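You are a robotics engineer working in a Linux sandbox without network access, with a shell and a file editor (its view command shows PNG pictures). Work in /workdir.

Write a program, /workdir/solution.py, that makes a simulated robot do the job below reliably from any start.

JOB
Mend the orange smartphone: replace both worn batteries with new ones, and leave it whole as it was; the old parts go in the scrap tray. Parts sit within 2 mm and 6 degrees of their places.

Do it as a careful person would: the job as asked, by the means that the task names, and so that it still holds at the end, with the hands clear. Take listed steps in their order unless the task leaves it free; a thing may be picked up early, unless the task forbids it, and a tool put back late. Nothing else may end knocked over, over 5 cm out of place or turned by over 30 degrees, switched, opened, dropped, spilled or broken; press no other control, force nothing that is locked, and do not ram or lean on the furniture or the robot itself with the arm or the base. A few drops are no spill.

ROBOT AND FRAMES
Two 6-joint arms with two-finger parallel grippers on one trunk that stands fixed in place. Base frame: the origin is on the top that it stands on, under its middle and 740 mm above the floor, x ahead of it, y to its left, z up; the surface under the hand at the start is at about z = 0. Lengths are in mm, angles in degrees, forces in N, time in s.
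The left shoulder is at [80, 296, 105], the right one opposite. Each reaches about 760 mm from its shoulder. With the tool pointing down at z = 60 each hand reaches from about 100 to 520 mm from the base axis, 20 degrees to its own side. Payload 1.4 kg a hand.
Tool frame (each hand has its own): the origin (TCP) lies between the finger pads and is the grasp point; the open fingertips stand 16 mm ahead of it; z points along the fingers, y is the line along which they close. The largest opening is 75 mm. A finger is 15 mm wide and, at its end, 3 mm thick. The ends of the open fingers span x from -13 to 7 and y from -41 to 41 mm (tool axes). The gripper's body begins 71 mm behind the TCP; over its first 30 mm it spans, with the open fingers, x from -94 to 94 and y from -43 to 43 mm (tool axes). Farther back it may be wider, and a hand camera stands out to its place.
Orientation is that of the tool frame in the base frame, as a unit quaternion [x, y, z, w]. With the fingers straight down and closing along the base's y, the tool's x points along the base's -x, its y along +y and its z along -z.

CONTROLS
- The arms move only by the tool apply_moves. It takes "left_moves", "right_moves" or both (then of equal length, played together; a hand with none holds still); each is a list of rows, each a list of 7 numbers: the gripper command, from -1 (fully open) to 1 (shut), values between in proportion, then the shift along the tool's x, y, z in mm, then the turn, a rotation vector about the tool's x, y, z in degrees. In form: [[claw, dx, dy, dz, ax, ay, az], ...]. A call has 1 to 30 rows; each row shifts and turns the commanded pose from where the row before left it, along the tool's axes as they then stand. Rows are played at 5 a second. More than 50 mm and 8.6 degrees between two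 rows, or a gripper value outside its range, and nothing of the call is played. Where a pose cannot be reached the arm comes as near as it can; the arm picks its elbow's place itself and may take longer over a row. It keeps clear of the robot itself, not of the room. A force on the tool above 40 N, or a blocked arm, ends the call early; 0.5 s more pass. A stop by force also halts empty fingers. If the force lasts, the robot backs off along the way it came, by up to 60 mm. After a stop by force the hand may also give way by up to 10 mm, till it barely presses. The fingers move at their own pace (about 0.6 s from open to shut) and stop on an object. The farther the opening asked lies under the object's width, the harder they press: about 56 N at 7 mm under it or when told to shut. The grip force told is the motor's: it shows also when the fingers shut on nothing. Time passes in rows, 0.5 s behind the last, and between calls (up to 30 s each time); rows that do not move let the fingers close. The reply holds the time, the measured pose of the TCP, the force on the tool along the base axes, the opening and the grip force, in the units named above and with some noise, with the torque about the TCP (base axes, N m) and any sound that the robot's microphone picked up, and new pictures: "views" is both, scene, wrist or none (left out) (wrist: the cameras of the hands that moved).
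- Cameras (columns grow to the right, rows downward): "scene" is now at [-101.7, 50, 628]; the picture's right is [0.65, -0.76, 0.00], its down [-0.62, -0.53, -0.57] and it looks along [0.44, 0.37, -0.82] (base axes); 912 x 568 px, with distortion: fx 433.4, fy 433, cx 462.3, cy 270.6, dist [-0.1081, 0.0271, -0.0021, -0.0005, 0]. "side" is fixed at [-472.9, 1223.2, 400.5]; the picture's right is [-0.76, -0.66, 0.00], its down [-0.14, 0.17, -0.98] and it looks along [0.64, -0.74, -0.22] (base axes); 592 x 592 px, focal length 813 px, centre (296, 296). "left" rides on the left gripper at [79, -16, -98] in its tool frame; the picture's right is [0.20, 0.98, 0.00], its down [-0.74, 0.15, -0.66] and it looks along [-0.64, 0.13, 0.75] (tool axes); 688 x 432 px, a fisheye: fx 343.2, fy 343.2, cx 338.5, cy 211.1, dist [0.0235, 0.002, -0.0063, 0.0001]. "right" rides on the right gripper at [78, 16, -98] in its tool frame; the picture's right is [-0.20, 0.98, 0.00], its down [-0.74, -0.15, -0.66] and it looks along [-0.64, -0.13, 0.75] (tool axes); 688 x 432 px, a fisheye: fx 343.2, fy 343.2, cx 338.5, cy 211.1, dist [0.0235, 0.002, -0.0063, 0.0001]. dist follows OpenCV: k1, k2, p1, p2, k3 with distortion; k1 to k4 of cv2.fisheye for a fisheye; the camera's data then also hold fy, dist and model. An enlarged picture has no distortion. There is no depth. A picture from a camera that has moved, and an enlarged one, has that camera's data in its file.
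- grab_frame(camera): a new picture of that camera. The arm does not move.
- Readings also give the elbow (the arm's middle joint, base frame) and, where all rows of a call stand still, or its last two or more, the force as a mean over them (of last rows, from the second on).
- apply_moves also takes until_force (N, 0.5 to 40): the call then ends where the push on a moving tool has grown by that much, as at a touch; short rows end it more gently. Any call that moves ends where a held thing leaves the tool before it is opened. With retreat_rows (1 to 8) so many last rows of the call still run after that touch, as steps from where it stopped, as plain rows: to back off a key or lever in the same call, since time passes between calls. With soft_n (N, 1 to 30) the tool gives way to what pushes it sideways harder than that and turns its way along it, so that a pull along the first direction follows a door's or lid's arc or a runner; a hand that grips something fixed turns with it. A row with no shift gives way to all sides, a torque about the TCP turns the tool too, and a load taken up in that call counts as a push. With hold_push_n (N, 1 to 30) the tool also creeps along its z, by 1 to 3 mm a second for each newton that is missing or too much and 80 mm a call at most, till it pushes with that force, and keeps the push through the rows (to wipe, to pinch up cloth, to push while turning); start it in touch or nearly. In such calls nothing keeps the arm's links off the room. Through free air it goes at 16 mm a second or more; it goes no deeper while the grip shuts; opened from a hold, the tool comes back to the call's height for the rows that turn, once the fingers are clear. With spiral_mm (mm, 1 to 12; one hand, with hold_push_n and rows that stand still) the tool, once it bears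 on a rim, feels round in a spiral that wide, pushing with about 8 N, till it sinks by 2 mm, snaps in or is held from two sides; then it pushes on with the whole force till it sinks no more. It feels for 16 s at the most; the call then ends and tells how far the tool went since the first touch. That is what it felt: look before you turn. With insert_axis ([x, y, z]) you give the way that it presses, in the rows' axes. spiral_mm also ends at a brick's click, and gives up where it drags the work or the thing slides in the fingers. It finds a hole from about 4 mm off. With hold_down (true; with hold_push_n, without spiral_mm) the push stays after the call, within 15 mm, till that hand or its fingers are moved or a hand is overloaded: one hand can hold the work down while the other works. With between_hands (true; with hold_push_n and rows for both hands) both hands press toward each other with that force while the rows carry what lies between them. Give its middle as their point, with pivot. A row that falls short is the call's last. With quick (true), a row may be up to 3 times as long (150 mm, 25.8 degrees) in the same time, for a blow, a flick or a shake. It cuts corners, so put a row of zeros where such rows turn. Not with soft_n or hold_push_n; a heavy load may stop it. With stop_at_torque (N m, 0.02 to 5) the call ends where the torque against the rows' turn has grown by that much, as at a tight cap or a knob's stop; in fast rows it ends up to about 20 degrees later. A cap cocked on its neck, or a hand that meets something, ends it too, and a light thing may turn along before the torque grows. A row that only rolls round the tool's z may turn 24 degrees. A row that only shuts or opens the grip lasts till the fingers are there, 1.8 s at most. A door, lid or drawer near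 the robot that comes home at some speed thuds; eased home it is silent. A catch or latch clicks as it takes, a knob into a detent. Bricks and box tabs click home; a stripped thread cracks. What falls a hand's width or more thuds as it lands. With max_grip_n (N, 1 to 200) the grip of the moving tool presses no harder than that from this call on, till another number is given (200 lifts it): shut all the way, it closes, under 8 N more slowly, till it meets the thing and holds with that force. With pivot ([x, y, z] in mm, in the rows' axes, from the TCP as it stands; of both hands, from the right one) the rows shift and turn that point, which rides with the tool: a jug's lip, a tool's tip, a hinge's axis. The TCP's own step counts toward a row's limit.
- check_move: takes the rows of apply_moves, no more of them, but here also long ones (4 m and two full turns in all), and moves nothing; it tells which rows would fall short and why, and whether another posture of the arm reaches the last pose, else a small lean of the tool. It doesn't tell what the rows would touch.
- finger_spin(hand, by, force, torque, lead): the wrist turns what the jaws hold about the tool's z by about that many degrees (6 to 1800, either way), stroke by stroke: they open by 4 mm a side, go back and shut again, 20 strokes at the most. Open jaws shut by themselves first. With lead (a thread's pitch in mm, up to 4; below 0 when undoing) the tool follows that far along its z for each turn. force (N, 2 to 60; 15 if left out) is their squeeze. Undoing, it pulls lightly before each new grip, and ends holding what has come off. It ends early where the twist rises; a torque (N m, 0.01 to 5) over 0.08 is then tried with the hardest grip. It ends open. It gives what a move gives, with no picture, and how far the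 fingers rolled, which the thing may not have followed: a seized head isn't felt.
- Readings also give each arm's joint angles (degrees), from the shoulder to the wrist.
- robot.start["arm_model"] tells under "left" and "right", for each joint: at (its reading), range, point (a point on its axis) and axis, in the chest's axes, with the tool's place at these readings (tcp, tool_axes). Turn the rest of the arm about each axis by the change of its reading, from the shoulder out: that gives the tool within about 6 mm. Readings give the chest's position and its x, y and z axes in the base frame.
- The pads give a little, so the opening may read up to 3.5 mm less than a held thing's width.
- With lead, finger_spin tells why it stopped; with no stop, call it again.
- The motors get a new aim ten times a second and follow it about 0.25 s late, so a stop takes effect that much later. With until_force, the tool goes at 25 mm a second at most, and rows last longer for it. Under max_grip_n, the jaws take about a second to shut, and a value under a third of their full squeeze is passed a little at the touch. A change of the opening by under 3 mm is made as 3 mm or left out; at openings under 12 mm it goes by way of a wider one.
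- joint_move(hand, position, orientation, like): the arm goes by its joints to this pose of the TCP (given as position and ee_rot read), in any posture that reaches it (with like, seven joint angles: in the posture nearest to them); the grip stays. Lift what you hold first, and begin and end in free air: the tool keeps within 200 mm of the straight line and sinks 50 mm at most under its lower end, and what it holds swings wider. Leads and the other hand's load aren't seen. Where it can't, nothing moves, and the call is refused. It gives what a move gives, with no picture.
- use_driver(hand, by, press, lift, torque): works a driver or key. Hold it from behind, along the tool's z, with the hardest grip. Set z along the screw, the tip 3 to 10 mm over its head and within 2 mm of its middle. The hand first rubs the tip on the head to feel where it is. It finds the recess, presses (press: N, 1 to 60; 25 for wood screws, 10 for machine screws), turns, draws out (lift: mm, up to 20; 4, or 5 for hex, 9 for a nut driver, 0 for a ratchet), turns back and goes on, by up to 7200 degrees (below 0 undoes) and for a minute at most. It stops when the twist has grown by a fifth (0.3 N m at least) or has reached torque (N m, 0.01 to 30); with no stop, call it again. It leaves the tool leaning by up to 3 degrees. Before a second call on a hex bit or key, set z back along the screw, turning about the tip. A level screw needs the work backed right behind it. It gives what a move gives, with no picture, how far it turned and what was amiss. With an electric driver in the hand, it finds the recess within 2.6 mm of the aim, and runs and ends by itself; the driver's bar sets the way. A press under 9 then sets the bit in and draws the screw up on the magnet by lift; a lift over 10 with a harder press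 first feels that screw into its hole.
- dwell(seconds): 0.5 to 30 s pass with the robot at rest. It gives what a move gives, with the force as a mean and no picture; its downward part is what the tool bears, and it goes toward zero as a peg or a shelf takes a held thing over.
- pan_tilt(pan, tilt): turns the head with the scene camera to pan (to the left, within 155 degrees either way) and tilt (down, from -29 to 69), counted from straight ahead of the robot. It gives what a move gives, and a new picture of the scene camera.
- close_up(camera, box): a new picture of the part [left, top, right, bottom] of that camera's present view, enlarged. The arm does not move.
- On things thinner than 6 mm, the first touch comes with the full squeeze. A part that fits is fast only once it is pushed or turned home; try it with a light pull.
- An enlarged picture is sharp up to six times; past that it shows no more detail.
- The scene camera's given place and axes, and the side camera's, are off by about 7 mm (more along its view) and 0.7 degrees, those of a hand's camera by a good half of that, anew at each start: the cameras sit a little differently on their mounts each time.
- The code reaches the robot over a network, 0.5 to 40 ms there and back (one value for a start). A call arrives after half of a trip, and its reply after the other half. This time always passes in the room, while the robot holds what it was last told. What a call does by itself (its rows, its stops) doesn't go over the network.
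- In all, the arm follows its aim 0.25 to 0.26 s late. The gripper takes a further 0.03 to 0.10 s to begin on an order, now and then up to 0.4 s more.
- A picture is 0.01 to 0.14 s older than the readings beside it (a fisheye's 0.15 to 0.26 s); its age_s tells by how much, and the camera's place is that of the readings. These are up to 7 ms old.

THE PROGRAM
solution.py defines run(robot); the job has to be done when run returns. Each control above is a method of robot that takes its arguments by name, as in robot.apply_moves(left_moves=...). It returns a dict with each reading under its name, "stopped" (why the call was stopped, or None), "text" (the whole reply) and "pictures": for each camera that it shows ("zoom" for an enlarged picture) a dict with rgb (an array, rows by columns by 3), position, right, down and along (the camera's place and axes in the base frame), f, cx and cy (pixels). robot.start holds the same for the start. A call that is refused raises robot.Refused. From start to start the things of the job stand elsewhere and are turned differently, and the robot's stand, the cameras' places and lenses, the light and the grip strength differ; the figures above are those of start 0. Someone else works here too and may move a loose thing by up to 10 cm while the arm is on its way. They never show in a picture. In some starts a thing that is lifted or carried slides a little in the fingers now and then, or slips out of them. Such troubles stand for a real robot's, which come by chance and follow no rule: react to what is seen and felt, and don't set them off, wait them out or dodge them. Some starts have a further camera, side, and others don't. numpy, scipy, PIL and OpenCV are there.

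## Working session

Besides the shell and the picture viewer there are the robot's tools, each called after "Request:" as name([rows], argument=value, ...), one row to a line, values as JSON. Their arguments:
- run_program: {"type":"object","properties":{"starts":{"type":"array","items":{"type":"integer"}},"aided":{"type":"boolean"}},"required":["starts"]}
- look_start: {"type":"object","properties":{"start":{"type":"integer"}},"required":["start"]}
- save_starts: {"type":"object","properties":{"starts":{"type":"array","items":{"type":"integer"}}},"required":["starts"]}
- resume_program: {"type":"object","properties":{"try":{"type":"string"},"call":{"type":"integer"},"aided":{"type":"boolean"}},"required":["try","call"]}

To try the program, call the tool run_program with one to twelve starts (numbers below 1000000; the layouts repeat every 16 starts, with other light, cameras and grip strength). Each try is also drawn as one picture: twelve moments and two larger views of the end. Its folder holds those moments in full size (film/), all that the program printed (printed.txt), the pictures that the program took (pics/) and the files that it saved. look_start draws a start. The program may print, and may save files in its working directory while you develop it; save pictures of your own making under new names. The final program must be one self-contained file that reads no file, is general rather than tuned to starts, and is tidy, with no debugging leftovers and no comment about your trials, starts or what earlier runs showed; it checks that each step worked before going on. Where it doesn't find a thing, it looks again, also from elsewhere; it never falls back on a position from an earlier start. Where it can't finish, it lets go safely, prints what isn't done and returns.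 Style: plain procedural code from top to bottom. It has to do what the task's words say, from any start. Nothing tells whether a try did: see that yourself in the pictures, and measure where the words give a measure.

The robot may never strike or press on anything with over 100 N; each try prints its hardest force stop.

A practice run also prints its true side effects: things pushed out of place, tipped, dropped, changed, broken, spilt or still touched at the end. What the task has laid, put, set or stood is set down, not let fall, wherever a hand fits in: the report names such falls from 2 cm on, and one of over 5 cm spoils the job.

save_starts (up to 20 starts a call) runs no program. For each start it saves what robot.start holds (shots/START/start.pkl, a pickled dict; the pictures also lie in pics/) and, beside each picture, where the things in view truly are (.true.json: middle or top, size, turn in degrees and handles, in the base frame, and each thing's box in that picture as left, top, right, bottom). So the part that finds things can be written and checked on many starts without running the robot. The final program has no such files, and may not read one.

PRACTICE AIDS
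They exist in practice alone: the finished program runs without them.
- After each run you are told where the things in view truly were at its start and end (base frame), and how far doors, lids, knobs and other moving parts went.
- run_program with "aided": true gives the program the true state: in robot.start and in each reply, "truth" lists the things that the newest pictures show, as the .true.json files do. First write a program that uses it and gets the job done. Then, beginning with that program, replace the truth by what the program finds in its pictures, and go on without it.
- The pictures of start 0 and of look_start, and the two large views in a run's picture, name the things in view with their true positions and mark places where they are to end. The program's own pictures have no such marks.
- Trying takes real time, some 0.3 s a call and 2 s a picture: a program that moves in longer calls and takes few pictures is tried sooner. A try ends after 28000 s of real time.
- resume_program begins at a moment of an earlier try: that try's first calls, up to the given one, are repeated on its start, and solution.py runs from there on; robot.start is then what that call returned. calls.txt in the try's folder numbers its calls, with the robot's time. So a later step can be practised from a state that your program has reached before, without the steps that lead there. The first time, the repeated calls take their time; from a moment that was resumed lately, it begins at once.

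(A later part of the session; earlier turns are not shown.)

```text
go t=15.8 p=[247.7 512.8  84.6] w=75.0 gf=0.0 F=[0.5, -0.1, -0.3] T=[0.05, -0.03, -0.02] st=None err=[-2.3 -2.2 -5.4] rerr=[-0.86  0.56 -0.07]
go t=18.0 p=[320.2 350.6  91.5] w=75.0 gf=0.1 F=[-0.3, 0.0, -0.4] T=[-0.02, 0.01, -0.02] st=None err=[1.2 2.6 1.5] rerr=[ 0.19 -0.67  0.16]
go t=20.1 p=[348.  163.5  74.2] w=75.0 gf=0.0 F=[-2.6, 1.3, -1.3] T=[-0.01, -0.03, 0.01] st=None err=[-1.   0.5 -0.8] rerr=[0.23 0.34 0.46]

start 4: the program ran to its end; ended at 21 s after 25 calls; force stops 0; side effects: none; picture: runs/009_start4/film.png
truly, at the start (base frame, mm): blue battery middle [205.0, 605.0, 14.0], turned -68.0 degrees; blue battery middle [131.0, 575.0, 14.0], turned -68.0 degrees; phone cover middle [269.0, 398.0, 29.0], turned -90.0 degrees; scrap tray top [299.0, 213.0, 4.0], turned -90.0 degrees; green parts mat middle [168.0, 590.0, 5.0], turned -68.0 degrees; power bank cover middle [354.0, -138.0, 10.0], turned -90.0 degrees; power bank leaflet middle [533.0, -138.0, 133.0], turned -90.0 degrees; black work mat middle [304.0, -138.0, 2.0], turned -90.0 degrees; power bank case middle [262.0, -138.0, 10.0], turned -90.0 degrees; charge display middle [339.0, 42.0, 14.0], turned -90.0 degrees; small parts mat middle [299.0, 42.0, 5.0], turned -90.0 degrees; charger board middle [265.0, 42.0, 14.0], turned -90.0 degrees; orange phone leaflet middle [524.0, 422.0, 133.0], turned -84.0 degrees; scrap tray middle [299.0, 213.0, 11.0], turned -90.0 degrees
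truly, at the end (base frame, mm): blue battery middle [205.0, 605.0, 14.0], turned -68.0 degrees; blue battery middle [131.0, 575.0, 14.0], turned -68.0 degrees; phone cover middle [269.0, 398.0, 29.0], turned -90.0 degrees; scrap tray top [299.0, 213.0, 4.0], turned -90.0 degrees; scrap tray middle [299.0, 213.0, 11.0], turned -90.0 degrees; charger board middle [265.0, 42.0, 14.0], turned -90.0 degrees; small parts mat middle [299.0, 42.0, 5.0], turned -90.0 degrees; charge display middle [339.0, 42.0, 14.0], turned -90.0 degrees; power bank cover middle [354.0, -138.0, 10.0], turned -90.0 degrees; power bank leaflet middle [533.0, -138.0, 133.0], turned -90.0 degrees; black work mat middle [304.0, -138.0, 2.0], turned -90.0 degrees; power bank case middle [262.0, -138.0, 10.0], turned -90.0 degrees; orange phone leaflet middle [524.0, 422.0, 133.0], turned -84.0 degrees; green parts mat middle [168.0, 590.0, 5.0], turned -68.0 degrees
go t=1.4 p=[143.4 515.5 125.2] w=75.1 gf=0.1 F=[0.6, 0.6, 0.6] T=[0.02, 0.0, 0.0] st=None err=[-0.66  1.41  0.2 ] rerr=[ 0.46  0.   -0.12]
go t=3.4 p=[122.3 518.8 125.3] w=75.1 gf=0.1 F=[0.1, -1.2, -0.1] T=[0.0, -0.02, -0.04] st=None err=[-0.01 -2.6   0.3 ] rerr=[-0.3   0.12 -0.59]
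go t=5.3 p=[101.3 526.3 125.3] w=75.1 gf=0.1 F=[0.6, -1.1, 0.2] T=[-0.03, 0.04, -0.07] st=None err=[ 1.36 -0.21  0.3 ] rerr=[-0.32  0.    0.16]
go t=7.6 p=[267.5 399.9 126.1] w=75.1 gf=0.1 F=[-0.7, -0.5, -1.3] T=[0.02, 0.0, -0.02] st=None err=[-1.5  1.9 -1.9] rerr=[ 0.08 -0.24  0.49]
go t=8.3 p=[270.8 398.8 122.7] w=75.1 gf=0.3 F=[-0.4, -0.1, 0.8] T=[0.0, -0.01, -0.02] st=None err=[1.8 0.8 2.7] rerr=[ 0.32 -0.32 -0.08]
go t=9.5 p=[267.4 398.1  68.1] w=75.1 gf=0.0 F=[0.0, 0.5, 0.0] T=[0.01, 0.03, 0.0] st=None err=[-1.6  0.1  0.1] rerr=[-0.16  0.16  0.08]
go t=10.2 p=[268.8 397.5  60. ] w=75.1 gf=0.1 F=[0.3, 0.6, 0.3] T=[0.0, -0.01, -0.01] st=None err=[-0.2 -0.5  0. ] rerr=[-0.16  0.    0.08]
go t=11.4 p=[269.2 437.3  98. ] w=75.1 gf=0.1 F=[-0.9, -2.4, -1.4] T=[0.04, 0.0, 0.01] st=None err=[ 0.2 -0.7 -2. ] rerr=[-0.08  0.24  0.16]
dict_values([{'name': 'blue battery', 'centre': [205.0, 605.0, 14.0], 'size': [30.0, 40.0, 7.0], 'yaw': -68.0, 'tilt': 0, 'foot_top_z': [10.0, 17.0]}, {'name': 'blue battery', 'centre': [131.0, 575.0, 14.0], 'size': [30.0, 40.0, 7.0], 'yaw': -68.0, 'tilt': 0, 'foot_top_z': [10.0, 17.0]}])
go t=13.5 p=[207.8 604.3  85.9] w=75.1 gf=0.0 F=[-1.1, -2.5, -0.7] T=[0.02, -0.03, 0.03] st=None err=[ 2.8 -0.7  0.9] rerr=[ 0.48  0.09 -0.49]
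go t=14.4 p=[204.1 607.4  52.9] w=75.1 gf=0.0 F=[-0.9, -0.1, 0.6] T=[0.02, 0.0, 0.01] st=None err=[-0.9  2.4  2.9] rerr=[ 0.25 -0.03  0.02]
go t=15.4 p=[204.4 602.9  83. ] w=75.1 gf=0.0 F=[-0.1, -1.1, -0.2] T=[0.01, 0.01, -0.03] st=None err=[-0.6 -2.1 -7. ] rerr=[-0.98  0.39  0.02]
go t=17.7 p=[271.9 398.8  94.7] w=75.1 gf=0.0 F=[0.8, -0.5, 0.7] T=[0.02, -0.03, -0.01] st=None err=[2.9 0.8 4.7] rerr=[ 0.3  -0.37  0.67]
go t=19.8 p=[292.6 214.   72.3] w=75.1 gf=0.1 F=[-0.2, 0.7, -0.8] T=[0.02, -0.02, 0.02] st=None err=[-6.4  1.  -2.7] rerr=[-0.11  0.23  0.11]

start 5: the program ran to its end; ended at 22 s after 25 calls; force stops 0; side effects: none; picture: runs/009_start5/film.png
truly, at the start (base frame, mm): blue battery middle [305.0, 540.0, 14.0], turned -114.0 degrees; blue battery middle [232.0, 573.0, 14.0], turned -114.0 degrees; phone cover middle [319.0, 348.0, 29.0], turned -90.0 degrees; scrap tray top [349.0, 163.0, 4.0], turned -90.0 degrees; orange phone leaflet middle [553.0, 287.0, 133.0], turned -91.0 degrees; power bank cover middle [404.0, -188.0, 10.0], turned -90.0 degrees; black work mat middle [354.0, -188.0, 2.0], turned -90.0 degrees; scrap tray middle [349.0, 163.0, 11.0], turned -90.0 degrees; power bank case middle [312.0, -188.0, 10.0], turned -90.0 degrees; power bank leaflet middle [583.0, -188.0, 133.0], turned -90.0 degrees; charge display middle [389.0, -8.0, 14.0], turned -90.0 degrees; green parts mat middle [268.0, 556.0, 5.0], turned -114.0 degrees; small parts mat middle [349.0, -8.0, 5.0], turned -90.0 degrees; charger board middle [315.0, -8.0, 14.0], turned -90.0 degrees
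truly, at the end (base frame, mm): blue battery middle [305.0, 540.0, 14.0], turned -114.0 degrees; blue battery middle [232.0, 573.0, 14.0], turned -114.0 degrees; phone cover middle [319.0, 348.0, 29.0], turned -90.0 degrees; scrap tray top [349.0, 163.0, 4.0], turned -90.0 degrees; scrap tray middle [349.0, 163.0, 11.0], turned -90.0 degrees; power bank cover middle [404.0, -188.0, 10.0], turned -90.0 degrees; black work mat middle [354.0, -188.0, 2.0], turned -90.0 degrees; power bank case middle [312.0, -188.0, 10.0], turned -90.0 degrees; charger board middle [315.0, -8.0, 14.0], turned -90.0 degrees; small parts mat middle [349.0, -8.0, 5.0], turned -90.0 degrees; charge display middle [389.0, -8.0, 14.0], turned -90.0 degrees; power bank leaflet middle [583.0, -188.0, 133.0], turned -90.0 degrees; orange phone leaflet middle [553.0, 287.0, 133.0], turned -91.0 degrees; green parts mat middle [268.0, 556.0, 5.0], turned -114.0 degrees
go t=1.4 p=[291.2 296.6 122.1] w=75.0 gf=0.2 F=[0.3, 0.1, 0.7] T=[-0.05, 0.06, -0.01] st=None err=[ 1.21 -1.22 -2.9 ] rerr=[-0.11  0.46 -0.11]
go t=3.3 p=[233.4 447.  126.1] w=75.0 gf=0.0 F=[-0.6, -1.3, -0.8] T=[0.0, -0.03, 0.04] st=None err=[-3.49 -0.    1.1 ] rerr=[ 0.15 -0.06 -0.33]
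go t=5.3 p=[ 99.5 525.7 125.7] w=75.0 gf=0.1 F=[-1.4, 1.0, 0.1] T=[0.01, 0.0, 0.02] st=None err=[-0.44 -0.81  0.7 ] rerr=[-0.16 -0.16  0.16]
go t=8.3 p=[319.3 349.7 128.4] w=75.0 gf=0.1 F=[-1.0, -0.6, -1.0] T=[0.01, 0.0, 0.0] st=None err=[0.3 1.7 0.4] rerr=[-0.4  -0.57  0.4 ]
go t=9.0 p=[320.9 348.3 123. ] w=75.0 gf=0.0 F=[1.1, 0.6, 0.9] T=[-0.02, 0.01, -0.01] st=None err=[1.9 0.3 3. ] rerr=[ 0.24 -0.08 -0.16]
go t=10.3 p=[319.1 349.1  67.7] w=75.0 gf=0.1 F=[-0.6, 0.5, -0.3] T=[-0.04, 0.01, 0.05] st=None err=[ 0.1  1.1 -0.3] rerr=[ 0.24 -0.08  0.  ]
go t=11.0 p=[319.4 348.3  59.3] w=75.0 gf=0.0 F=[-1.2, -0.6, 0.1] T=[-0.01, 0.02, 0.02] st=None err=[ 0.4  0.3 -0.7] rerr=[ 0.16  0.16 -0.16]
go t=12.3 p=[318.6 387.   97.7] w=75.0 gf=0.1 F=[-0.9, -0.3, 0.7] T=[-0.02, 0.03, 0.04] st=None err=[-0.4 -1.  -2.3] rerr=[0.   0.49 0.49]
dict_values([{'name': 'blue battery', 'centre': [305.0, 540.0, 14.0], 'size': [30.0, 40.0, 7.0], 'yaw': -114.0, 'tilt': 0, 'foot_top_z': [10.0, 17.0]}, {'name': 'blue battery', 'centre': [232.0, 573.0, 14.0], 'size': [30.0, 40.0, 7.0], 'yaw': -114.0, 'tilt': 0, 'foot_top_z': [10.0, 17.0]}])
go t=14.3 p=[304.8 538.7  84.2] w=75.0 gf=0.0 F=[-0.3, -0.6, -1.5] T=[0.03, -0.02, 0.03] st=None err=[-0.2 -1.3 -0.8] rerr=[ 0.28 -0.23  0.01]
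go t=15.3 p=[306.3 542.   54. ] w=75.0 gf=0.1 F=[1.2, -0.1, 0.4] T=[-0.01, -0.01, 0.03] st=None err=[1.3 2.  4. ] rerr=[-0.1  -0.06  0.08]
go t=16.4 p=[303.  538.6  81.4] w=75.0 gf=0.1 F=[0.3, 0.9, -0.2] T=[0.01, 0.0, -0.01] st=None err=[-2.  -1.4 -8.6] rerr=[-0.63  0.55  0.08]
go t=18.5 p=[322.2 347.4  93. ] w=75.0 gf=0.0 F=[-0.1, 1.2, 0.5] T=[-0.03, 0.01, -0.01] st=None err=[ 3.2 -0.6  3. ] rerr=[ 0.1  -0.21 -0.31]
go t=20.8 p=[345.6 164.3  74. ] w=75.0 gf=0.1 F=[1.6, 0.7, -0.3] T=[-0.01, 0.04, 0.04] st=None err=[-3.4  1.3 -1. ] rerr=[-0.11 -0.46  0.46]

start 6: the program ran to its end; ended at 21 s after 25 calls; force stops 0; side effects: none; picture: runs/009_start6/film.png
truly, at the start (base frame, mm): blue battery middle [373.0, 546.0, 14.0], turned -101.0 degrees; blue battery middle [294.0, 561.0, 14.0], turned -101.0 degrees; phone cover middle [319.0, 398.0, 29.0], turned -90.0 degrees; scrap tray top [349.0, 213.0, 4.0], turned -90.0 degrees; power bank cover middle [404.0, -138.0, 10.0], turned -90.0 degrees; green parts mat middle [334.0, 553.0, 5.0], turned -101.0 degrees; black work mat middle [354.0, -138.0, 2.0], turned -90.0 degrees; power bank case middle [312.0, -138.0, 10.0], turned -90.0 degrees; power bank leaflet middle [583.0, -138.0, 133.0], turned -90.0 degrees; charge display middle [389.0, 42.0, 14.0], turned -90.0 degrees; small parts mat middle [349.0, 42.0, 5.0], turned -90.0 degrees; charger board middle [315.0, 42.0, 14.0], turned -90.0 degrees
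truly, at the end (base frame, mm): blue battery middle [373.0, 546.0, 14.0], turned -101.0 degrees; blue battery middle [294.0, 561.0, 14.0], turned -101.0 degrees; phone cover middle [319.0, 398.0, 29.0], turned -90.0 degrees; scrap tray top [349.0, 213.0, 4.0], turned -90.0 degrees; scrap tray middle [349.0, 213.0, 11.0], turned -90.0 degrees; small parts mat middle [349.0, 42.0, 5.0], turned -90.0 degrees; charge display middle [389.0, 42.0, 14.0], turned -90.0 degrees; power bank cover middle [404.0, -138.0, 10.0], turned -90.0 degrees; black work mat middle [354.0, -138.0, 2.0], turned -90.0 degrees; power bank case middle [312.0, -138.0, 10.0], turned -90.0 degrees; power bank leaflet middle [583.0, -138.0, 133.0], turned -90.0 degrees; orange phone leaflet middle [595.0, 409.0, 133.0], turned -93.0 degrees; green parts mat middle [334.0, 553.0, 5.0], turned -101.0 degrees
go t=1.4 p=[143.9 517.2 125.5] w=74.9 gf=0.1 F=[0.4, 0.5, 0.4] T=[0.0, 0.0, 0.01] st=None err=[0.07 3.02 0.5 ] rerr=[ 0.23  0.23 -0.  ]
go t=3.4 p=[122.3 516.8 122.9] w=74.9 gf=0.3 F=[0.0, 1.0, -0.3] T=[0.0, 0.03, -0.03] st=None err=[ 0.11 -4.63 -2.1 ] rerr=[-0.26  0.02 -0.33]
go t=5.3 p=[100.5 527.3 125.8] w=74.9 gf=0.0 F=[0.6, 0.0, 0.2] T=[-0.01, 0.0, -0.02] st=None err=[0.56 0.79 0.8 ] rerr=[ 0.16 -0.16 -0.16]
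go t=8.0 p=[320.3 400.6 131.7] w=74.9 gf=0.1 F=[-0.5, -0.3, -0.2] T=[-0.02, -0.05, -0.01] st=None err=[1.3 2.6 3.7] rerr=[-0.24 -0.73  0.16]
go t=8.7 p=[320.2 398.3 121.9] w=74.9 gf=0.1 F=[0.1, 0.9, 1.8] T=[-0.02, 0.01, -0.02] st=None err=[1.2 0.3 1.9] rerr=[0.   0.16 0.16]
go t=9.9 p=[318.1 398.1  66. ] w=74.9 gf=0.0 F=[-0.7, 0.3, -0.5] T=[-0.04, -0.01, -0.02] st=None err=[-0.9  0.1 -2. ] rerr=[0.   0.16 0.16]
go t=10.6 p=[318.8 398.3  60.4] w=74.9 gf=0.2 F=[0.0, 0.3, -0.5] T=[0.04, 0.02, 0.01] st=None err=[-0.2  0.3  0.4] rerr=[-0.08  0.24  0.32]
go t=11.8 p=[318.1 437.7  95.3] w=74.9 gf=0.2 F=[-1.1, -0.8, -0.8] T=[0.01, -0.02, 0.02] st=None err=[-0.9 -0.3 -4.7] rerr=[ 0.24 -0.08 -0.16]
dict_values([{'name': 'blue battery', 'centre': [373.0, 546.0, 14.0], 'size': [30.0, 40.0, 7.0], 'yaw': -101.0, 'tilt': 0, 'foot_top_z': [10.0, 17.0]}, {'name': 'blue battery', 'centre': [294.0, 561.0, 14.0], 'size': [30.0, 40.0, 7.0], 'yaw': -101.0, 'tilt': 0, 'foot_top_z': [10.0, 17.0]}])
go t=13.4 p=[372.5 543.7  88.1] w=74.9 gf=0.0 F=[-3.3, -1.9, -1.5] T=[-0.02, -0.04, 0.01] st=None err=[-0.5 -2.3  3.1] rerr=[0.25 0.06 0.13]
go t=14.3 p=[373.9 547.9  52. ] w=74.9 gf=0.0 F=[0.6, 0.5, 0.8] T=[-0.02, 0.01, -0.02] st=None err=[0.9 1.9 2. ] rerr=[ 0.25  0.06 -0.45]
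go t=15.3 p=[371.7 544.8  82.6] w=74.9 gf=0.1 F=[-0.8, -1.4, -1.0] T=[0.06, 0.01, -0.02] st=None err=[-1.3 -1.2 -7.4] rerr=[-0.67  0.63 -0.2 ]
go t=17.2 p=[319.6 402.1  93. ] w=74.9 gf=0.0 F=[1.1, 0.7, 1.2] T=[-0.04, 0.02, -0.03] st=None err=[0.6 4.1 3. ] rerr=[ 0.03 -0.62  0.93]
go t=19.3 p=[346.2 212.2  75.8] w=74.9 gf=0.1 F=[-0.7, 0.4, -0.2] T=[-0.02, -0.01, -0.03] st=None err=[-2.8 -0.8  0.8] rerr=[ 0.11 -0.11 -0.23]

start 7: the program ran to its end; ended at 22 s after 25 calls; force stops 0; side effects: none; picture: runs/009_start7/film.png
truly, at the start (base frame, mm): blue battery middle [303.0, 563.0, 14.0], turned -115.0 degrees; blue battery middle [230.0, 596.0, 14.0], turned -115.0 degrees; phone cover middle [269.0, 348.0, 29.0], turned -90.0 degrees; scrap tray top [299.0, 163.0, 4.0], turned -90.0 degrees; power bank cover middle [354.0, -188.0, 10.0], turned -90.0 degrees; power bank leaflet middle [533.0, -188.0, 133.0], turned -90.0 degrees; orange phone leaflet middle [530.0, 418.0, 133.0], turned -85.0 degrees; black work mat middle [304.0, -188.0, 2.0], turned -90.0 degrees; scrap tray middle [299.0, 163.0, 11.0], turned -90.0 degrees; power bank case middle [262.0, -188.0, 10.0], turned -90.0 degrees; charge display middle [339.0, -8.0, 14.0], turned -90.0 degrees; small parts mat middle [299.0, -8.0, 5.0], turned -90.0 degrees; green parts mat middle [266.0, 579.0, 5.0], turned -115.0 degrees; charger board middle [265.0, -8.0, 14.0], turned -90.0 degrees
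truly, at the end (base frame, mm): blue battery middle [303.0, 563.0, 14.0], turned -115.0 degrees; blue battery middle [230.0, 596.0, 14.0], turned -115.0 degrees; phone cover middle [269.0, 348.0, 29.0], turned -90.0 degrees; scrap tray top [299.0, 163.0, 4.0], turned -90.0 degrees; scrap tray middle [299.0, 163.0, 11.0], turned -90.0 degrees; power bank cover middle [354.0, -188.0, 10.0], turned -90.0 degrees; power bank leaflet middle [533.0, -188.0, 133.0], turned -90.0 degrees; charger board middle [265.0, -8.0, 14.0], turned -90.0 degrees; small parts mat middle [299.0, -8.0, 5.0], turned -90.0 degrees; charge display middle [339.0, -8.0, 14.0], turned -90.0 degrees; black work mat middle [304.0, -188.0, 2.0], turned -90.0 degrees; power bank case middle [262.0, -188.0, 10.0], turned -90.0 degrees; orange phone leaflet middle [530.0, 418.0, 133.0], turned -85.0 degrees; green parts mat middle [266.0, 579.0, 5.0], turned -115.0 degrees
go t=1.4 p=[291.5 297.1 125. ] w=74.9 gf=0.0 F=[1.6, -0.5, -0.1] T=[0.0, -0.02, -0.01] st=None err=[ 1.51 -0.57  0.  ] rerr=[-0.23  0.23  0.  ]
go t=3.3 p=[233.4 446.4 123.8] w=74.9 gf=0.0 F=[-0.4, -0.7, -0.1] T=[0.03, 0.01, -0.01] st=None err=[-3.54 -0.55 -1.2 ] rerr=[ 0.11  0.04 -0.59]
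go t=5.2 p=[100.5 525.2 125.2] w=74.9 gf=0.0 F=[-0.5, -1.2, -0.7] T=[-0.01, -0.02, 0.03] st=None err=[ 0.56 -1.31  0.2 ] rerr=[ 0.16 -0.32  0.32]
go t=7.7 p=[269.5 348.9 127.9] w=74.9 gf=0.1 F=[-0.6, 0.9, -0.2] T=[0.01, -0.02, -0.03] st=None err=[ 0.5  0.9 -0.1] rerr=[-0.4  -0.24  0.4 ]
go t=8.4 p=[271.  349.3 121.8] w=74.9 gf=0.0 F=[0.3, 0.0, 0.6] T=[-0.03, 0.0, -0.01] st=None err=[2.  1.3 1.8] rerr=[-0.4  -0.24  0.08]
go t=9.6 p=[268.5 348.9  69.6] w=74.9 gf=0.0 F=[0.2, 0.4, 0.2] T=[-0.02, -0.02, -0.02] st=None err=[-0.5  0.9  1.6] rerr=[ 0.49  0.16 -0.16]
go t=10.3 p=[268.3 348.   58.7] w=74.9 gf=0.0 F=[-0.6, 0.0, 1.0] T=[-0.02, 0.01, -0.06] st=None err=[-0.7  0.  -1.3] rerr=[ 0.49 -0.   -0.08]
go t=11.4 p=[269. 388.  98.] w=74.9 gf=0.0 F=[-0.5, -0.2, -0.9] T=[0.01, 0.01, 0.01] st=None err=[ 0.  0. -2.] rerr=[-0.08  0.41  0.  ]
dict_values([{'name': 'blue battery', 'centre': [303.0, 563.0, 14.0], 'size': [30.0, 40.0, 7.0], 'yaw': -115.0, 'tilt': 0, 'foot_top_z': [10.0, 17.0]}, {'name': 'blue battery', 'centre': [230.0, 596.0, 14.0], 'size': [30.0, 40.0, 7.0], 'yaw': -115.0, 'tilt': 0, 'foot_top_z': [10.0, 17.0]}])
go t=13.6 p=[304.  560.9  85.5] w=74.9 gf=0.1 F=[-2.0, -1.2, -1.0] T=[-0.01, -0.02, 0.01] st=None err=[ 1.  -2.1  0.5] rerr=[-0.06  0.1  -0.07]
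go t=14.5 p=[303.6 565.1  53.2] w=74.9 gf=0.0 F=[-0.8, -0.9, 0.6] T=[0.02, 0.0, 0.01] st=None err=[0.6 2.1 3.2] rerr=[ 0.28 -0.23 -0.07]
go t=15.7 p=[301.4 562.3  83.3] w=74.9 gf=0.1 F=[-0.1, 1.2, -1.6] T=[-0.01, 0.0, 0.0] st=None err=[-1.6 -0.7 -6.7] rerr=[-0.6  0.3 -0. ]
go t=18.0 p=[271.  350.2  92.1] w=74.9 gf=0.0 F=[0.2, 0.6, 0.6] T=[0.06, 0.0, -0.07] st=None err=[2.  2.2 2.1] rerr=[-0.26 -0.25  0.31]
go t=20.1 p=[295.  162.9  73.6] w=74.9 gf=0.0 F=[-1.1, 0.9, -0.5] T=[0.0, -0.05, 0.02] st=None err=[-4.  -0.1 -1.4] rerr=[0.34 0.23 0.46]

start 8: the program ran to its end; ended at 23 s after 25 calls; force stops 0; side effects: none; picture: runs/009_start8/film.png
truly, at the start (base frame, mm): blue battery middle [412.0, 562.0, 14.0], turned -117.0 degrees; blue battery middle [340.0, 599.0, 14.0], turned -117.0 degrees; phone cover middle [369.0, 348.0, 29.0], turned -90.0 degrees; scrap tray top [399.0, 163.0, 4.0], turned -90.0 degrees; black work mat middle [404.0, -188.0, 2.0], turned -90.0 degrees; scrap tray middle [399.0, 163.0, 11.0], turned -90.0 degrees; power bank cover middle [454.0, -188.0, 10.0], turned -90.0 degrees; power bank case middle [362.0, -188.0, 10.0], turned -90.0 degrees; orange phone leaflet middle [634.0, 327.0, 133.0], turned -86.0 degrees; power bank leaflet middle [633.0, -188.0, 133.0], turned -90.0 degrees; green parts mat middle [376.0, 581.0, 5.0], turned -117.0 degrees; charger board middle [365.0, -8.0, 14.0], turned -90.0 degrees; charge display middle [439.0, -8.0, 14.0], turned -90.0 degrees; small parts mat middle [399.0, -8.0, 5.0], turned -90.0 degrees
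truly, at the end (base frame, mm): blue battery middle [412.0, 562.0, 14.0], turned -117.0 degrees; blue battery middle [340.0, 599.0, 14.0], turned -117.0 degrees; phone cover middle [369.0, 348.0, 29.0], turned -90.0 degrees; scrap tray top [399.0, 163.0, 4.0], turned -90.0 degrees; scrap tray middle [399.0, 163.0, 11.0], turned -90.0 degrees; black work mat middle [404.0, -188.0, 2.0], turned -90.0 degrees; power bank cover middle [454.0, -188.0, 10.0], turned -90.0 degrees; power bank case middle [362.0, -188.0, 10.0], turned -90.0 degrees; charger board middle [365.0, -8.0, 14.0], turned -90.0 degrees; charge display middle [439.0, -8.0, 14.0], turned -90.0 degrees; small parts mat middle [399.0, -8.0, 5.0], turned -90.0 degrees; power bank leaflet middle [633.0, -188.0, 133.0], turned -90.0 degrees; orange phone leaflet middle [634.0, 327.0, 133.0], turned -86.0 degrees; green parts mat middle [376.0, 581.0, 5.0], turned -117.0 degrees
go t=1.4 p=[288.1 296.6 125.3] w=75.1 gf=0.1 F=[1.3, -0.3, -0.1] T=[-0.04, 0.02, 0.02] st=None err=[-1.89 -1.02  0.3 ] rerr=[-0.23  1.15  0.  ]
go t=3.5 p=[237.3 446.4 123.8] w=75.1 gf=0.1 F=[-0.9, -1.7, -0.9] T=[0.01, -0.05, -0.02] st=None err=[ 0.35 -0.53 -1.2 ] rerr=[ 0.1  -0.83 -0.48]
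go t=5.7 p=[100.9 526.3 124.8] w=75.1 gf=0.0 F=[-0.2, -2.3, -1.5] T=[0.01, 0.04, 0.04] st=None err=[ 0.96 -0.21 -0.2 ] rerr=[ 0.16 -0.16  0.16]
go t=8.8 p=[369.5 349.  129.2] w=75.1 gf=0.0 F=[-1.0, -0.6, -0.6] T=[0.02, -0.03, -0.01] st=None err=[0.5 1.  1.2] rerr=[-0.57 -0.73  0.4 ]
go t=9.6 p=[369.5 349.1 122.9] w=75.1 gf=0.1 F=[1.0, 0.3, 0.9] T=[0.01, -0.01, 0.03] st=None err=[0.5 1.1 2.9] rerr=[ 0.49 -0.    0.  ]
go t=10.8 p=[369.3 348.8  67.6] w=75.1 gf=0.0 F=[0.5, 0.4, 0.9] T=[0.0, 0.01, 0.01] st=None err=[ 0.3  0.8 -0.4] rerr=[0.32 0.32 0.  ]
go t=11.5 p=[368.4 348.2  58.3] w=75.1 gf=0.1 F=[1.3, 0.7, -0.3] T=[0.02, 0.01, 0.0] st=None err=[-0.6  0.2 -1.7] rerr=[0.   0.16 0.08]
go t=12.8 p=[367.8 387.3  98.2] w=75.1 gf=0.0 F=[-0.4, -1.9, -1.2] T=[0.01, -0.04, 0.03] st=None err=[-1.2 -0.7 -1.8] rerr=[0.08 0.08 0.  ]
dict_values([{'name': 'blue battery', 'centre': [412.0, 562.0, 14.0], 'size': [30.0, 40.0, 7.0], 'yaw': -117.0, 'tilt': 0, 'foot_top_z': [10.0, 17.0]}, {'name': 'blue battery', 'centre': [340.0, 599.0, 14.0], 'size': [30.0, 40.0, 7.0], 'yaw': -117.0, 'tilt': 0, 'foot_top_z': [10.0, 17.0]}])
go t=15.1 p=[437.5 574.   79.8] w=75.1 gf=0.0 F=[-2.7, -3.2, -2.0] T=[0.14, -0.2, 0.0] st=None err=[25.5 12.  -5.2] rerr=[ 5.02 -6.88  1.6 ]
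go t=16.2 p=[405.5 555.1  46.5] w=75.1 gf=0.1 F=[-3.2, -2.7, -0.6] T=[0.17, -0.19, 0.04] st=None err=[-6.5 -6.9 -3.5] rerr=[-0.7   0.92 -0.23]
go t=17.1 p=[406.  556.1  47.5] w=75.1 gf=0.0 F=[-1.5, -1.1, -1.7] T=[0.15, -0.18, 0.02] st=None err=[ -6.   -5.9 -42.5] rerr=[-0.58  0.72 -0.23]
go t=19.4 p=[349.  334.  120.2] w=75.1 gf=0.0 F=[0.8, 0.6, 0.4] T=[0.03, 0.01, 0.01] st=None err=[-20.  -14.   30.2] rerr=[-4.56  5.97  0.15]
go t=21.5 p=[396.7 163.   77.4] w=75.1 gf=0.1 F=[-1.0, 0.3, -0.9] T=[-0.04, 0.03, 0.02] st=None err=[-2.3  0.   2.4] rerr=[-0.23 -0.11  0.57]

start 9: the program ran to its end; ended at 21 s after 25 calls; force stops 0; side effects: none; picture: runs/009_start9/film.png
truly, at the start (base frame, mm): blue battery middle [318.0, 516.0, 14.0], turned -90.0 degrees; blue battery middle [238.0, 515.0, 14.0], turned -90.0 degrees; phone cover middle [319.0, 348.0, 29.0], turned -90.0 degrees; scrap tray top [349.0, 163.0, 4.0], turned -90.0 degrees; power bank cover middle [404.0, -188.0, 10.0], turned -90.0 degrees; black work mat middle [354.0, -188.0, 2.0], turned -90.0 degrees; power bank case middle [312.0, -188.0, 10.0], turned -90.0 degrees; scrap tray middle [349.0, 163.0, 11.0], turned -90.0 degrees; orange phone leaflet middle [584.0, 379.0, 133.0], turned -93.0 degrees; power bank leaflet middle [583.0, -188.0, 133.0], turned -90.0 degrees; green parts mat middle [278.0, 515.0, 5.0], turned -90.0 degrees; charge display middle [389.0, -8.0, 14.0], turned -90.0 degrees; small parts mat middle [349.0, -8.0, 5.0], turned -90.0 degrees; charger board middle [315.0, -8.0, 14.0], turned -90.0 degrees
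truly, at the end (base frame, mm): blue battery middle [318.0, 516.0, 14.0], turned -90.0 degrees; blue battery middle [238.0, 515.0, 14.0], turned -90.0 degrees; phone cover middle [319.0, 348.0, 29.0], turned -90.0 degrees; scrap tray top [349.0, 163.0, 4.0], turned -90.0 degrees; scrap tray middle [349.0, 163.0, 11.0], turned -90.0 degrees; power bank cover middle [404.0, -188.0, 10.0], turned -90.0 degrees; black work mat middle [354.0, -188.0, 2.0], turned -90.0 degrees; charger board middle [315.0, -8.0, 14.0], turned -90.0 degrees; small parts mat middle [349.0, -8.0, 5.0], turned -90.0 degrees; charge display middle [389.0, -8.0, 14.0], turned -90.0 degrees; power bank case middle [312.0, -188.0, 10.0], turned -90.0 degrees; power bank leaflet middle [583.0, -188.0, 133.0], turned -90.0 degrees; orange phone leaflet middle [584.0, 379.0, 133.0], turned -93.0 degrees; green parts mat middle [278.0, 515.0, 5.0], turned -90.0 degrees
go t=1.5 p=[291.  297.4 123.8] w=75.1 gf=0.0 F=[0.5, -0.1, 0.2] T=[0.0, 0.02, -0.03] st=None err=[ 1.01 -0.28 -1.2 ] rerr=[0.   0.23 0.  ]
go t=3.4 p=[235.8 444.7 125.4] w=75.1 gf=0.0 F=[0.0, 0.4, 0.3] T=[-0.05, 0.01, -0.02] st=None err=[-1.13 -2.25  0.4 ] rerr=[ 0.19 -0.17 -0.59]
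go t=5.3 p=[ 99.7 524.8 124.7] w=75.1 gf=0.0 F=[1.0, -0.1, -1.6] T=[0.01, -0.01, 0.03] st=None err=[-0.24 -1.71 -0.3 ] rerr=[-0.32 -0.16  0.08]
go t=8.3 p=[318.5 350.9 127.5] w=75.1 gf=0.0 F=[-0.7, -0.9, -1.6] T=[-0.02, -0.01, -0.02] st=None err=[-0.5  2.9 -0.5] rerr=[-0.49 -0.16  0.32]
go t=9.0 p=[321.  349.  122.4] w=75.1 gf=0.1 F=[0.5, 0.1, 1.1] T=[-0.01, 0.01, -0.04] st=None err=[2.  1.  2.4] rerr=[ 0.41 -0.24  0.32]
go t=10.2 p=[319.7 348.8  68.6] w=75.1 gf=0.1 F=[0.0, -0.1, 0.3] T=[-0.02, 0.03, -0.02] st=None err=[0.7 0.8 0.6] rerr=[0.16 0.16 0.  ]
go t=10.9 p=[318.1 347.2  59. ] w=75.1 gf=0.1 F=[-0.4, 0.4, -0.6] T=[-0.05, 0.02, -0.02] st=None err=[-0.9 -0.8 -1. ] rerr=[0.16 0.16 0.  ]
go t=12.0 p=[318.9 387.1  97.5] w=75.1 gf=0.0 F=[-1.3, -0.1, 0.2] T=[0.02, -0.01, 0.02] st=None err=[-0.1 -0.9 -2.5] rerr=[0.41 0.08 0.  ]
dict_values([{'name': 'blue battery', 'centre': [318.0, 516.0, 14.0], 'size': [30.0, 40.0, 7.0], 'yaw': -90.0, 'tilt': 0, 'foot_top_z': [10.0, 17.0]}, {'name': 'blue battery', 'centre': [238.0, 515.0, 14.0], 'size': [30.0, 40.0, 7.0], 'yaw': -90.0, 'tilt': 0, 'foot_top_z': [10.0, 17.0]}])
go t=13.8 p=[317.4 517.1  84.3] w=75.1 gf=0.1 F=[-1.7, -1.3, -0.2] T=[0.03, 0.0, -0.01] st=None err=[-0.6  1.1 -0.7] rerr=[0.16 0.16 0.  ]
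go t=14.8 p=[318.7 517.2  53.2] w=75.1 gf=0.1 F=[0.1, 0.6, 0.8] T=[0.02, 0.04, -0.02] st=None err=[0.7 1.2 3.2] rerr=[ 0.    0.32 -0.16]
go t=15.8 p=[317.1 514.8  85.2] w=75.1 gf=0.0 F=[0.4, 0.6, 0.1] T=[0.05, 0.0, 0.03] st=None err=[-0.9 -1.2 -4.8] rerr=[-0.89  0.24  0.  ]
go t=17.7 p=[319.9 349.3  91.4] w=75.1 gf=0.0 F=[1.0, 0.3, 0.1] T=[0.0, 0.0, 0.0] st=None err=[0.9 1.3 1.4] rerr=[-0.01 -0.51  0.57]
go t=19.9 p=[347.7 163.7  73.8] w=75.1 gf=0.1 F=[-1.3, 0.6, -0.6] T=[-0.01, -0.01, 0.02] st=None err=[-1.3  0.7 -1.2] rerr=[ 0.   -0.11  0.11]

start 10: the program ran to its end; ended at 21 s after 25 calls; force stops 0; side effects: none; picture: runs/009_start10/film.png
truly, at the start (base frame, mm): blue battery middle [260.0, 566.0, 14.0], turned -99.0 degrees; blue battery middle [181.0, 578.0, 14.0], turned -99.0 degrees; phone cover middle [319.0, 398.0, 29.0], turned -90.0 degrees; scrap tray top [349.0, 213.0, 4.0], turned -90.0 degrees; scrap tray middle [349.0, 213.0, 11.0], turned -90.0 degrees; orange phone leaflet middle [558.0, 354.0, 133.0], turned -84.0 degrees; power bank cover middle [404.0, -138.0, 10.0], turned -90.0 degrees; black work mat middle [354.0, -138.0, 2.0], turned -90.0 degrees; power bank case middle [312.0, -138.0, 10.0], turned -90.0 degrees; power bank leaflet middle [583.0, -138.0, 133.0], turned -90.0 degrees; charge display middle [389.0, 42.0, 14.0], turned -90.0 degrees; small parts mat middle [349.0, 42.0, 5.0], turned -90.0 degrees; charger board middle [315.0, 42.0, 14.0], turned -90.0 degrees; green parts mat middle [221.0, 572.0, 5.0], turned -99.0 degrees
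truly, at the end (base frame, mm): blue battery middle [260.0, 566.0, 14.0], turned -99.0 degrees; blue battery middle [181.0, 578.0, 14.0], turned -99.0 degrees; phone cover middle [319.0, 398.0, 29.0], turned -90.0 degrees; scrap tray top [349.0, 213.0, 4.0], turned -90.0 degrees; scrap tray middle [349.0, 213.0, 11.0], turned -90.0 degrees; small parts mat middle [349.0, 42.0, 5.0], turned -90.0 degrees; charge display middle [389.0, 42.0, 14.0], turned -90.0 degrees; power bank cover middle [404.0, -138.0, 10.0], turned -90.0 degrees; black work mat middle [354.0, -138.0, 2.0], turned -90.0 degrees; power bank case middle [312.0, -138.0, 10.0], turned -90.0 degrees; power bank leaflet middle [583.0, -138.0, 133.0], turned -90.0 degrees; orange phone leaflet middle [558.0, 354.0, 133.0], turned -84.0 degrees; green parts mat middle [221.0, 572.0, 5.0], turned -99.0 degrees
go t=1.4 p=[289.5 298.7 125.8] w=74.9 gf=0.1 F=[0.7, 0.0, 0.8] T=[0.0, -0.01, -0.04] st=None err=[-0.49  1.21  0.8 ] rerr=[-0.34  0.57  0.12]
go t=3.3 p=[236.  443.5 124. ] w=74.9 gf=0.1 F=[-0.5, 0.1, -0.7] T=[0.02, 0.01, -0.01] st=None err=[-0.99 -3.38 -1.  ] rerr=[ 0.33 -0.49 -0.8 ]
go t=5.2 p=[100.3 528.  125.7] w=74.9 gf=0.0 F=[0.7, 0.2, 0.6] T=[0.02, -0.01, -0.01] st=None err=[0.36 1.49 0.7 ] rerr=[ 0.32 -0.32  0.08]
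go t=8.0 p=[321.7 399.4 128.5] w=74.9 gf=0.1 F=[-1.2, -0.5, -0.3] T=[0.01, -0.03, -0.02] st=None err=[2.7 1.4 0.5] rerr=[-0.49 -0.65  0.49]
go t=8.7 p=[319.1 398.6 123.1] w=74.9 gf=0.2 F=[-0.6, 0.2, 0.0] T=[-0.03, -0.02, -0.01] st=None err=[0.1 0.6 3.1] rerr=[0.   0.49 0.08]
go t=9.8 p=[317.3 399.1  66. ] w=74.9 gf=0.1 F=[0.0, 1.0, 0.3] T=[-0.01, 0.04, -0.01] st=None err=[-1.7  1.1 -2. ] rerr=[ 0.16 -0.   -0.16]
go t=10.7 p=[318.1 398.7  59.3] w=74.9 gf=0.0 F=[1.4, 0.2, 0.1] T=[-0.04, 0.04, -0.04] st=None err=[-0.9  0.7 -0.7] rerr=[ 0.16 -0.    0.16]
go t=11.9 p=[319.7 436.3  97.9] w=74.9 gf=0.1 F=[0.0, -1.4, -0.7] T=[-0.02, -0.04, 0.01] st=None err=[ 0.7 -1.7 -2.1] rerr=[0.24 0.08 0.16]
dict_values([{'name': 'blue battery', 'centre': [260.0, 566.0, 14.0], 'size': [30.0, 40.0, 7.0], 'yaw': -99.0, 'tilt': 0, 'foot_top_z': [10.0, 17.0]}, {'name': 'blue battery', 'centre': [181.0, 578.0, 14.0], 'size': [30.0, 40.0, 7.0], 'yaw': -99.0, 'tilt': 0, 'foot_top_z': [10.0, 17.0]}])
go t=13.6 p=[259.3 566.1  85. ] w=74.9 gf=0.1 F=[-0.1, -0.8, -0.6] T=[-0.01, 0.0, 0.01] st=None err=[-0.7  0.1  0. ] rerr=[-0.07  0.09 -0.01]
go t=14.7 p=[261.8 568.2  51.6] w=74.9 gf=0.0 F=[1.0, 0.7, -1.0] T=[-0.03, -0.04, -0.05] st=None err=[1.8 2.2 1.6] rerr=[ 0.01  0.16 -0.24]
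go t=15.6 p=[259.6 562.8  85.1] w=74.9 gf=0.0 F=[0.2, -0.2, -0.8] T=[0.02, -0.01, 0.0] st=None err=[-0.4 -3.2 -4.9] rerr=[-0.53  0.45 -0.08]
go t=17.7 p=[321.9 398.5  93. ] w=74.9 gf=0.1 F=[-1.5, -0.9, -0.9] T=[-0.01, 0.02, 0.03] st=None err=[2.9 0.5 3. ] rerr=[-0.21 -0.35  0.16]
go t=19.8 p=[344.3 214.9  73.6] w=74.9 gf=0.0 F=[-1.1, 0.1, -0.9] T=[0.03, -0.02, 0.02] st=None err=[-4.7  1.9 -1.4] rerr=[0.34 0.   0.46]

start 11: the program ran to its end; ended at 23 s after 25 calls; force stops 0; side effects: none; picture: runs/009_start11/film.png
truly, at the start (base frame, mm): blue battery middle [295.0, 556.0, 14.0], turned -64.0 degrees; blue battery middle [223.0, 521.0, 14.0], turned -64.0 degrees; phone cover middle [369.0, 348.0, 29.0], turned -90.0 degrees; scrap tray top [399.0, 163.0, 4.0], turned -90.0 degrees; black work mat middle [404.0, -188.0, 2.0], turned -90.0 degrees; power bank cover middle [454.0, -188.0, 10.0], turned -90.0 degrees; power bank case middle [362.0, -188.0, 10.0], turned -90.0 degrees; scrap tray middle [399.0, 163.0, 11.0], turned -90.0 degrees; orange phone leaflet middle [598.0, 277.0, 133.0], turned -87.0 degrees; power bank leaflet middle [633.0, -188.0, 133.0], turned -90.0 degrees; green parts mat middle [259.0, 539.0, 5.0], turned -64.0 degrees; charge display middle [439.0, -8.0, 14.0], turned -90.0 degrees; charger board middle [365.0, -8.0, 14.0], turned -90.0 degrees; small parts mat middle [399.0, -8.0, 5.0], turned -90.0 degrees
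truly, at the end (base frame, mm): blue battery middle [295.0, 556.0, 14.0], turned -64.0 degrees; blue battery middle [223.0, 521.0, 14.0], turned -64.0 degrees; phone cover middle [369.0, 348.0, 29.0], turned -90.0 degrees; scrap tray top [399.0, 163.0, 4.0], turned -90.0 degrees; scrap tray middle [399.0, 163.0, 11.0], turned -90.0 degrees; black work mat middle [404.0, -188.0, 2.0], turned -90.0 degrees; power bank cover middle [454.0, -188.0, 10.0], turned -90.0 degrees; power bank case middle [362.0, -188.0, 10.0], turned -90.0 degrees; charger board middle [365.0, -8.0, 14.0], turned -90.0 degrees; small parts mat middle [399.0, -8.0, 5.0], turned -90.0 degrees; charge display middle [439.0, -8.0, 14.0], turned -90.0 degrees; orange phone leaflet middle [598.0, 277.0, 133.0], turned -87.0 degrees; power bank leaflet middle [633.0, -188.0, 133.0], turned -90.0 degrees; green parts mat middle [259.0, 539.0, 5.0], turned -64.0 degrees
go t=1.4 p=[290.3 297.8 124.2] w=75.0 gf=0.1 F=[1.7, 0.4, 1.4] T=[0.0, 0.0, 0.02] st=None err=[ 0.31  0.12 -0.8 ] rerr=[-0.11  0.34  0.23]
go t=3.3 p=[235.2 445.8 124.9] w=75.0 gf=0.0 F=[-0.3, 0.0, -0.6] T=[0.01, 0.03, 0.01] st=None err=[-1.73 -1.15 -0.1 ] rerr=[ 0.09 -0.21 -0.69]
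go t=5.3 p=[102.2 525.  124.3] w=75.0 gf=0.1 F=[-0.1, -1.0, -1.1] T=[0.0, -0.01, -0.02] st=None err=[ 2.26 -1.51 -0.7 ] rerr=[-0.08 -0.08  0.16]
go t=8.5 p=[367.8 349.7 128.8] w=75.0 gf=0.2 F=[-1.9, -0.2, -0.4] T=[-0.04, 0.02, -0.01] st=None err=[-1.2  1.7  0.8] rerr=[-0.41 -0.24  0.49]
go t=9.2 p=[369.6 349.6 123.8] w=75.0 gf=0.1 F=[1.6, 0.1, 0.9] T=[-0.03, 0.02, 0.01] st=None err=[0.6 1.6 3.8] rerr=[ 0.41 -0.41  0.  ]
go t=10.5 p=[368.8 347.8  67.1] w=75.0 gf=0.0 F=[0.1, 0.4, 0.3] T=[-0.02, 0.0, -0.04] st=None err=[-0.2 -0.2 -0.9] rerr=[0.08 0.41 0.  ]
go t=11.2 p=[369.3 347.8  59.1] w=75.0 gf=0.1 F=[-0.2, 1.0, -0.4] T=[0.03, 0.0, -0.03] st=None err=[ 0.3 -0.2 -0.9] rerr=[0.08 0.24 0.  ]
go t=12.5 p=[368.8 389.1  96.5] w=75.0 gf=0.1 F=[0.7, 0.1, -0.5] T=[0.02, 0.03, 0.02] st=None err=[-0.2  1.1 -3.5] rerr=[ 0.08 -0.08  0.  ]
dict_values([{'name': 'blue battery', 'centre': [295.0, 556.0, 14.0], 'size': [30.0, 40.0, 7.0], 'yaw': -64.0, 'tilt': 0, 'foot_top_z': [10.0, 17.0]}, {'name': 'blue battery', 'centre': [223.0, 521.0, 14.0], 'size': [30.0, 40.0, 7.0], 'yaw': -64.0, 'tilt': 0, 'foot_top_z': [10.0, 17.0]}])
go t=14.7 p=[296.7 553.5  87. ] w=75.0 gf=0.1 F=[-1.5, -0.6, -1.2] T=[0.03, -0.05, 0.01] st=None err=[ 1.7 -2.5  2. ] rerr=[ 0.26 -0.02 -0.17]
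go t=15.7 p=[294.7 557.7  51.9] w=75.0 gf=0.0 F=[1.8, 0.5, 0.7] T=[-0.05, 0.03, 0.01] st=None err=[-0.3  1.7  1.9] rerr=[ 0.1  -0.06 -0.17]
go t=16.7 p=[293.  554.7  84.1] w=75.0 gf=0.1 F=[-1.3, -0.6, -0.6] T=[0.02, -0.01, 0.0] st=None err=[-2.  -1.3 -5.9] rerr=[-0.87  0.55  0.15]
go t=19.3 p=[370.8 350.4  92.7] w=75.0 gf=0.1 F=[0.7, 0.1, 0.1] T=[0.03, 0.01, 0.03] st=None err=[1.8 2.4 2.7] rerr=[ 0.24 -0.52  0.67]
go t=21.4 p=[396.4 162.9  73.6] w=75.0 gf=0.0 F=[0.3, -0.6, -0.1] T=[-0.01, -0.06, -0.01] st=None err=[-2.6 -0.1 -1.4] rerr=[-0.11 -0.11 -0.11]

start 12: the program ran to its end; ended at 22 s after 25 calls; force stops 0; side effects: none; picture: runs/009_start12/film.png
truly, at the start (base frame, mm): blue battery middle [359.0, 515.0, 14.0], turned -79.0 degrees; blue battery middle [280.0, 500.0, 14.0], turned -79.0 degrees; phone cover middle [319.0, 348.0, 29.0], turned -90.0 degrees; scrap tray top [349.0, 163.0, 4.0], turned -90.0 degrees; power bank cover middle [404.0, -188.0, 10.0], turned -90.0 degrees; black work mat middle [354.0, -188.0, 2.0], turned -90.0 degrees; orange phone leaflet middle [568.0, 331.0, 133.0], turned -95.0 degrees; scrap tray middle [349.0, 163.0, 11.0], turned -90.0 degrees; power bank case middle [312.0, -188.0, 10.0], turned -90.0 degrees; power bank leaflet middle [583.0, -188.0, 133.0], turned -90.0 degrees; green parts mat middle [320.0, 507.0, 5.0], turned -79.0 degrees; charge display middle [389.0, -8.0, 14.0], turned -90.0 degrees; small parts mat middle [349.0, -8.0, 5.0], turned -90.0 degrees; charger board middle [315.0, -8.0, 14.0], turned -90.0 degrees
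truly, at the end (base frame, mm): blue battery middle [359.0, 515.0, 14.0], turned -79.0 degrees; blue battery middle [280.0, 500.0, 14.0], turned -79.0 degrees; phone cover middle [319.0, 348.0, 29.0], turned -90.0 degrees; scrap tray top [349.0, 163.0, 4.0], turned -90.0 degrees; scrap tray middle [349.0, 163.0, 11.0], turned -90.0 degrees; power bank cover middle [404.0, -188.0, 10.0], turned -90.0 degrees; black work mat middle [354.0, -188.0, 2.0], turned -90.0 degrees; charger board middle [315.0, -8.0, 14.0], turned -90.0 degrees; small parts mat middle [349.0, -8.0, 5.0], turned -90.0 degrees; charge display middle [389.0, -8.0, 14.0], turned -90.0 degrees; power bank case middle [312.0, -188.0, 10.0], turned -90.0 degrees; power bank leaflet middle [583.0, -188.0, 133.0], turned -90.0 degrees; orange phone leaflet middle [568.0, 331.0, 133.0], turned -95.0 degrees; green parts mat middle [320.0, 507.0, 5.0], turned -79.0 degrees
go t=1.4 p=[294.  297.4 125.8] w=75.0 gf=0.1 F=[2.0, 0.5, 1.7] T=[-0.01, 0.0, -0.02] st=None err=[ 4.01 -0.34  0.8 ] rerr=[-0.23  0.11  0.  ]
go t=3.3 p=[231.1 445.9 124.6] w=75.0 gf=0.1 F=[-0.1, 0.9, 0.2] T=[-0.02, 0.02, 0.03] st=None err=[-5.82 -1.07 -0.4 ] rerr=[ 0.36  0.03 -0.23]
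go t=5.2 p=[101.6 524.9 124.4] w=75.0 gf=0.1 F=[0.8, -0.7, 0.4] T=[-0.03, -0.02, 0.0] st=None err=[ 1.66 -1.61 -0.6 ] rerr=[-0.08  0.08  0.  ]
go t=8.2 p=[317.6 350.1 128.7] w=75.0 gf=0.0 F=[-1.0, -0.2, -2.6] T=[0.0, 0.05, -0.03] st=None err=[-1.4  2.1  0.7] rerr=[-0.32 -0.16  0.32]
go t=9.0 p=[320.5 349.5 122.7] w=75.0 gf=0.1 F=[0.8, -0.4, 0.8] T=[0.0, 0.02, 0.04] st=None err=[1.5 1.5 2.7] rerr=[-0.08 -0.41  0.  ]
go t=10.2 p=[319.5 348.1  68.8] w=75.0 gf=0.0 F=[0.4, -0.4, 0.5] T=[-0.03, 0.0, -0.02] st=None err=[0.5 0.1 0.8] rerr=[ 0.08 -0.08 -0.16]
go t=10.9 p=[318.2 348.2  59.3] w=75.0 gf=0.0 F=[0.8, 0.9, -0.2] T=[0.0, 0.03, 0.03] st=None err=[-0.8  0.2 -0.7] rerr=[ 0.16  0.32 -0.16]
go t=12.2 p=[319.1 386.9  97.5] w=75.0 gf=0.0 F=[-0.5, -0.3, -0.8] T=[0.01, -0.03, 0.01] st=None err=[ 0.1 -1.1 -2.5] rerr=[ 0.32 -0.    0.16]
dict_values([{'name': 'blue battery', 'centre': [359.0, 515.0, 14.0], 'size': [30.0, 40.0, 7.0], 'yaw': -79.0, 'tilt': 0, 'foot_top_z': [10.0, 17.0]}, {'name': 'blue battery', 'centre': [280.0, 500.0, 14.0], 'size': [30.0, 40.0, 7.0], 'yaw': -79.0, 'tilt': 0, 'foot_top_z': [10.0, 17.0]}])
go t=14.0 p=[358.5 514.6  85.1] w=75.0 gf=0.0 F=[-2.2, -2.0, -1.3] T=[-0.03, 0.01, -0.02] st=None err=[-0.5 -0.4  0.1] rerr=[0.16 0.02 0.03]
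go t=15.0 p=[360.  516.6  52.8] w=75.0 gf=0.1 F=[-0.1, 0.7, 0.0] T=[-0.03, 0.02, 0.07] st=None err=[1.  1.6 2.8] rerr=[0.07 0.09 0.03]
go t=16.0 p=[358.4 514.6  83.5] w=75.0 gf=0.0 F=[-1.5, -0.5, -0.6] T=[0.04, -0.02, 0.0] st=None err=[-0.6 -0.4 -6.5] rerr=[-0.38  0.61  0.03]
go t=18.1 p=[319.4 349.7  92.7] w=75.0 gf=0.1 F=[-0.4, -0.3, -0.5] T=[0.01, -0.01, 0.02] st=None err=[0.4 1.7 2.7] rerr=[-0.01 -0.26  0.31]
go t=20.3 p=[346.  161.8  76.5] w=75.0 gf=0.1 F=[-0.2, -0.2, -0.6] T=[0.01, -0.02, -0.02] st=None err=[-3.  -1.2  1.5] rerr=[ 0.   -0.46 -0.11]
```

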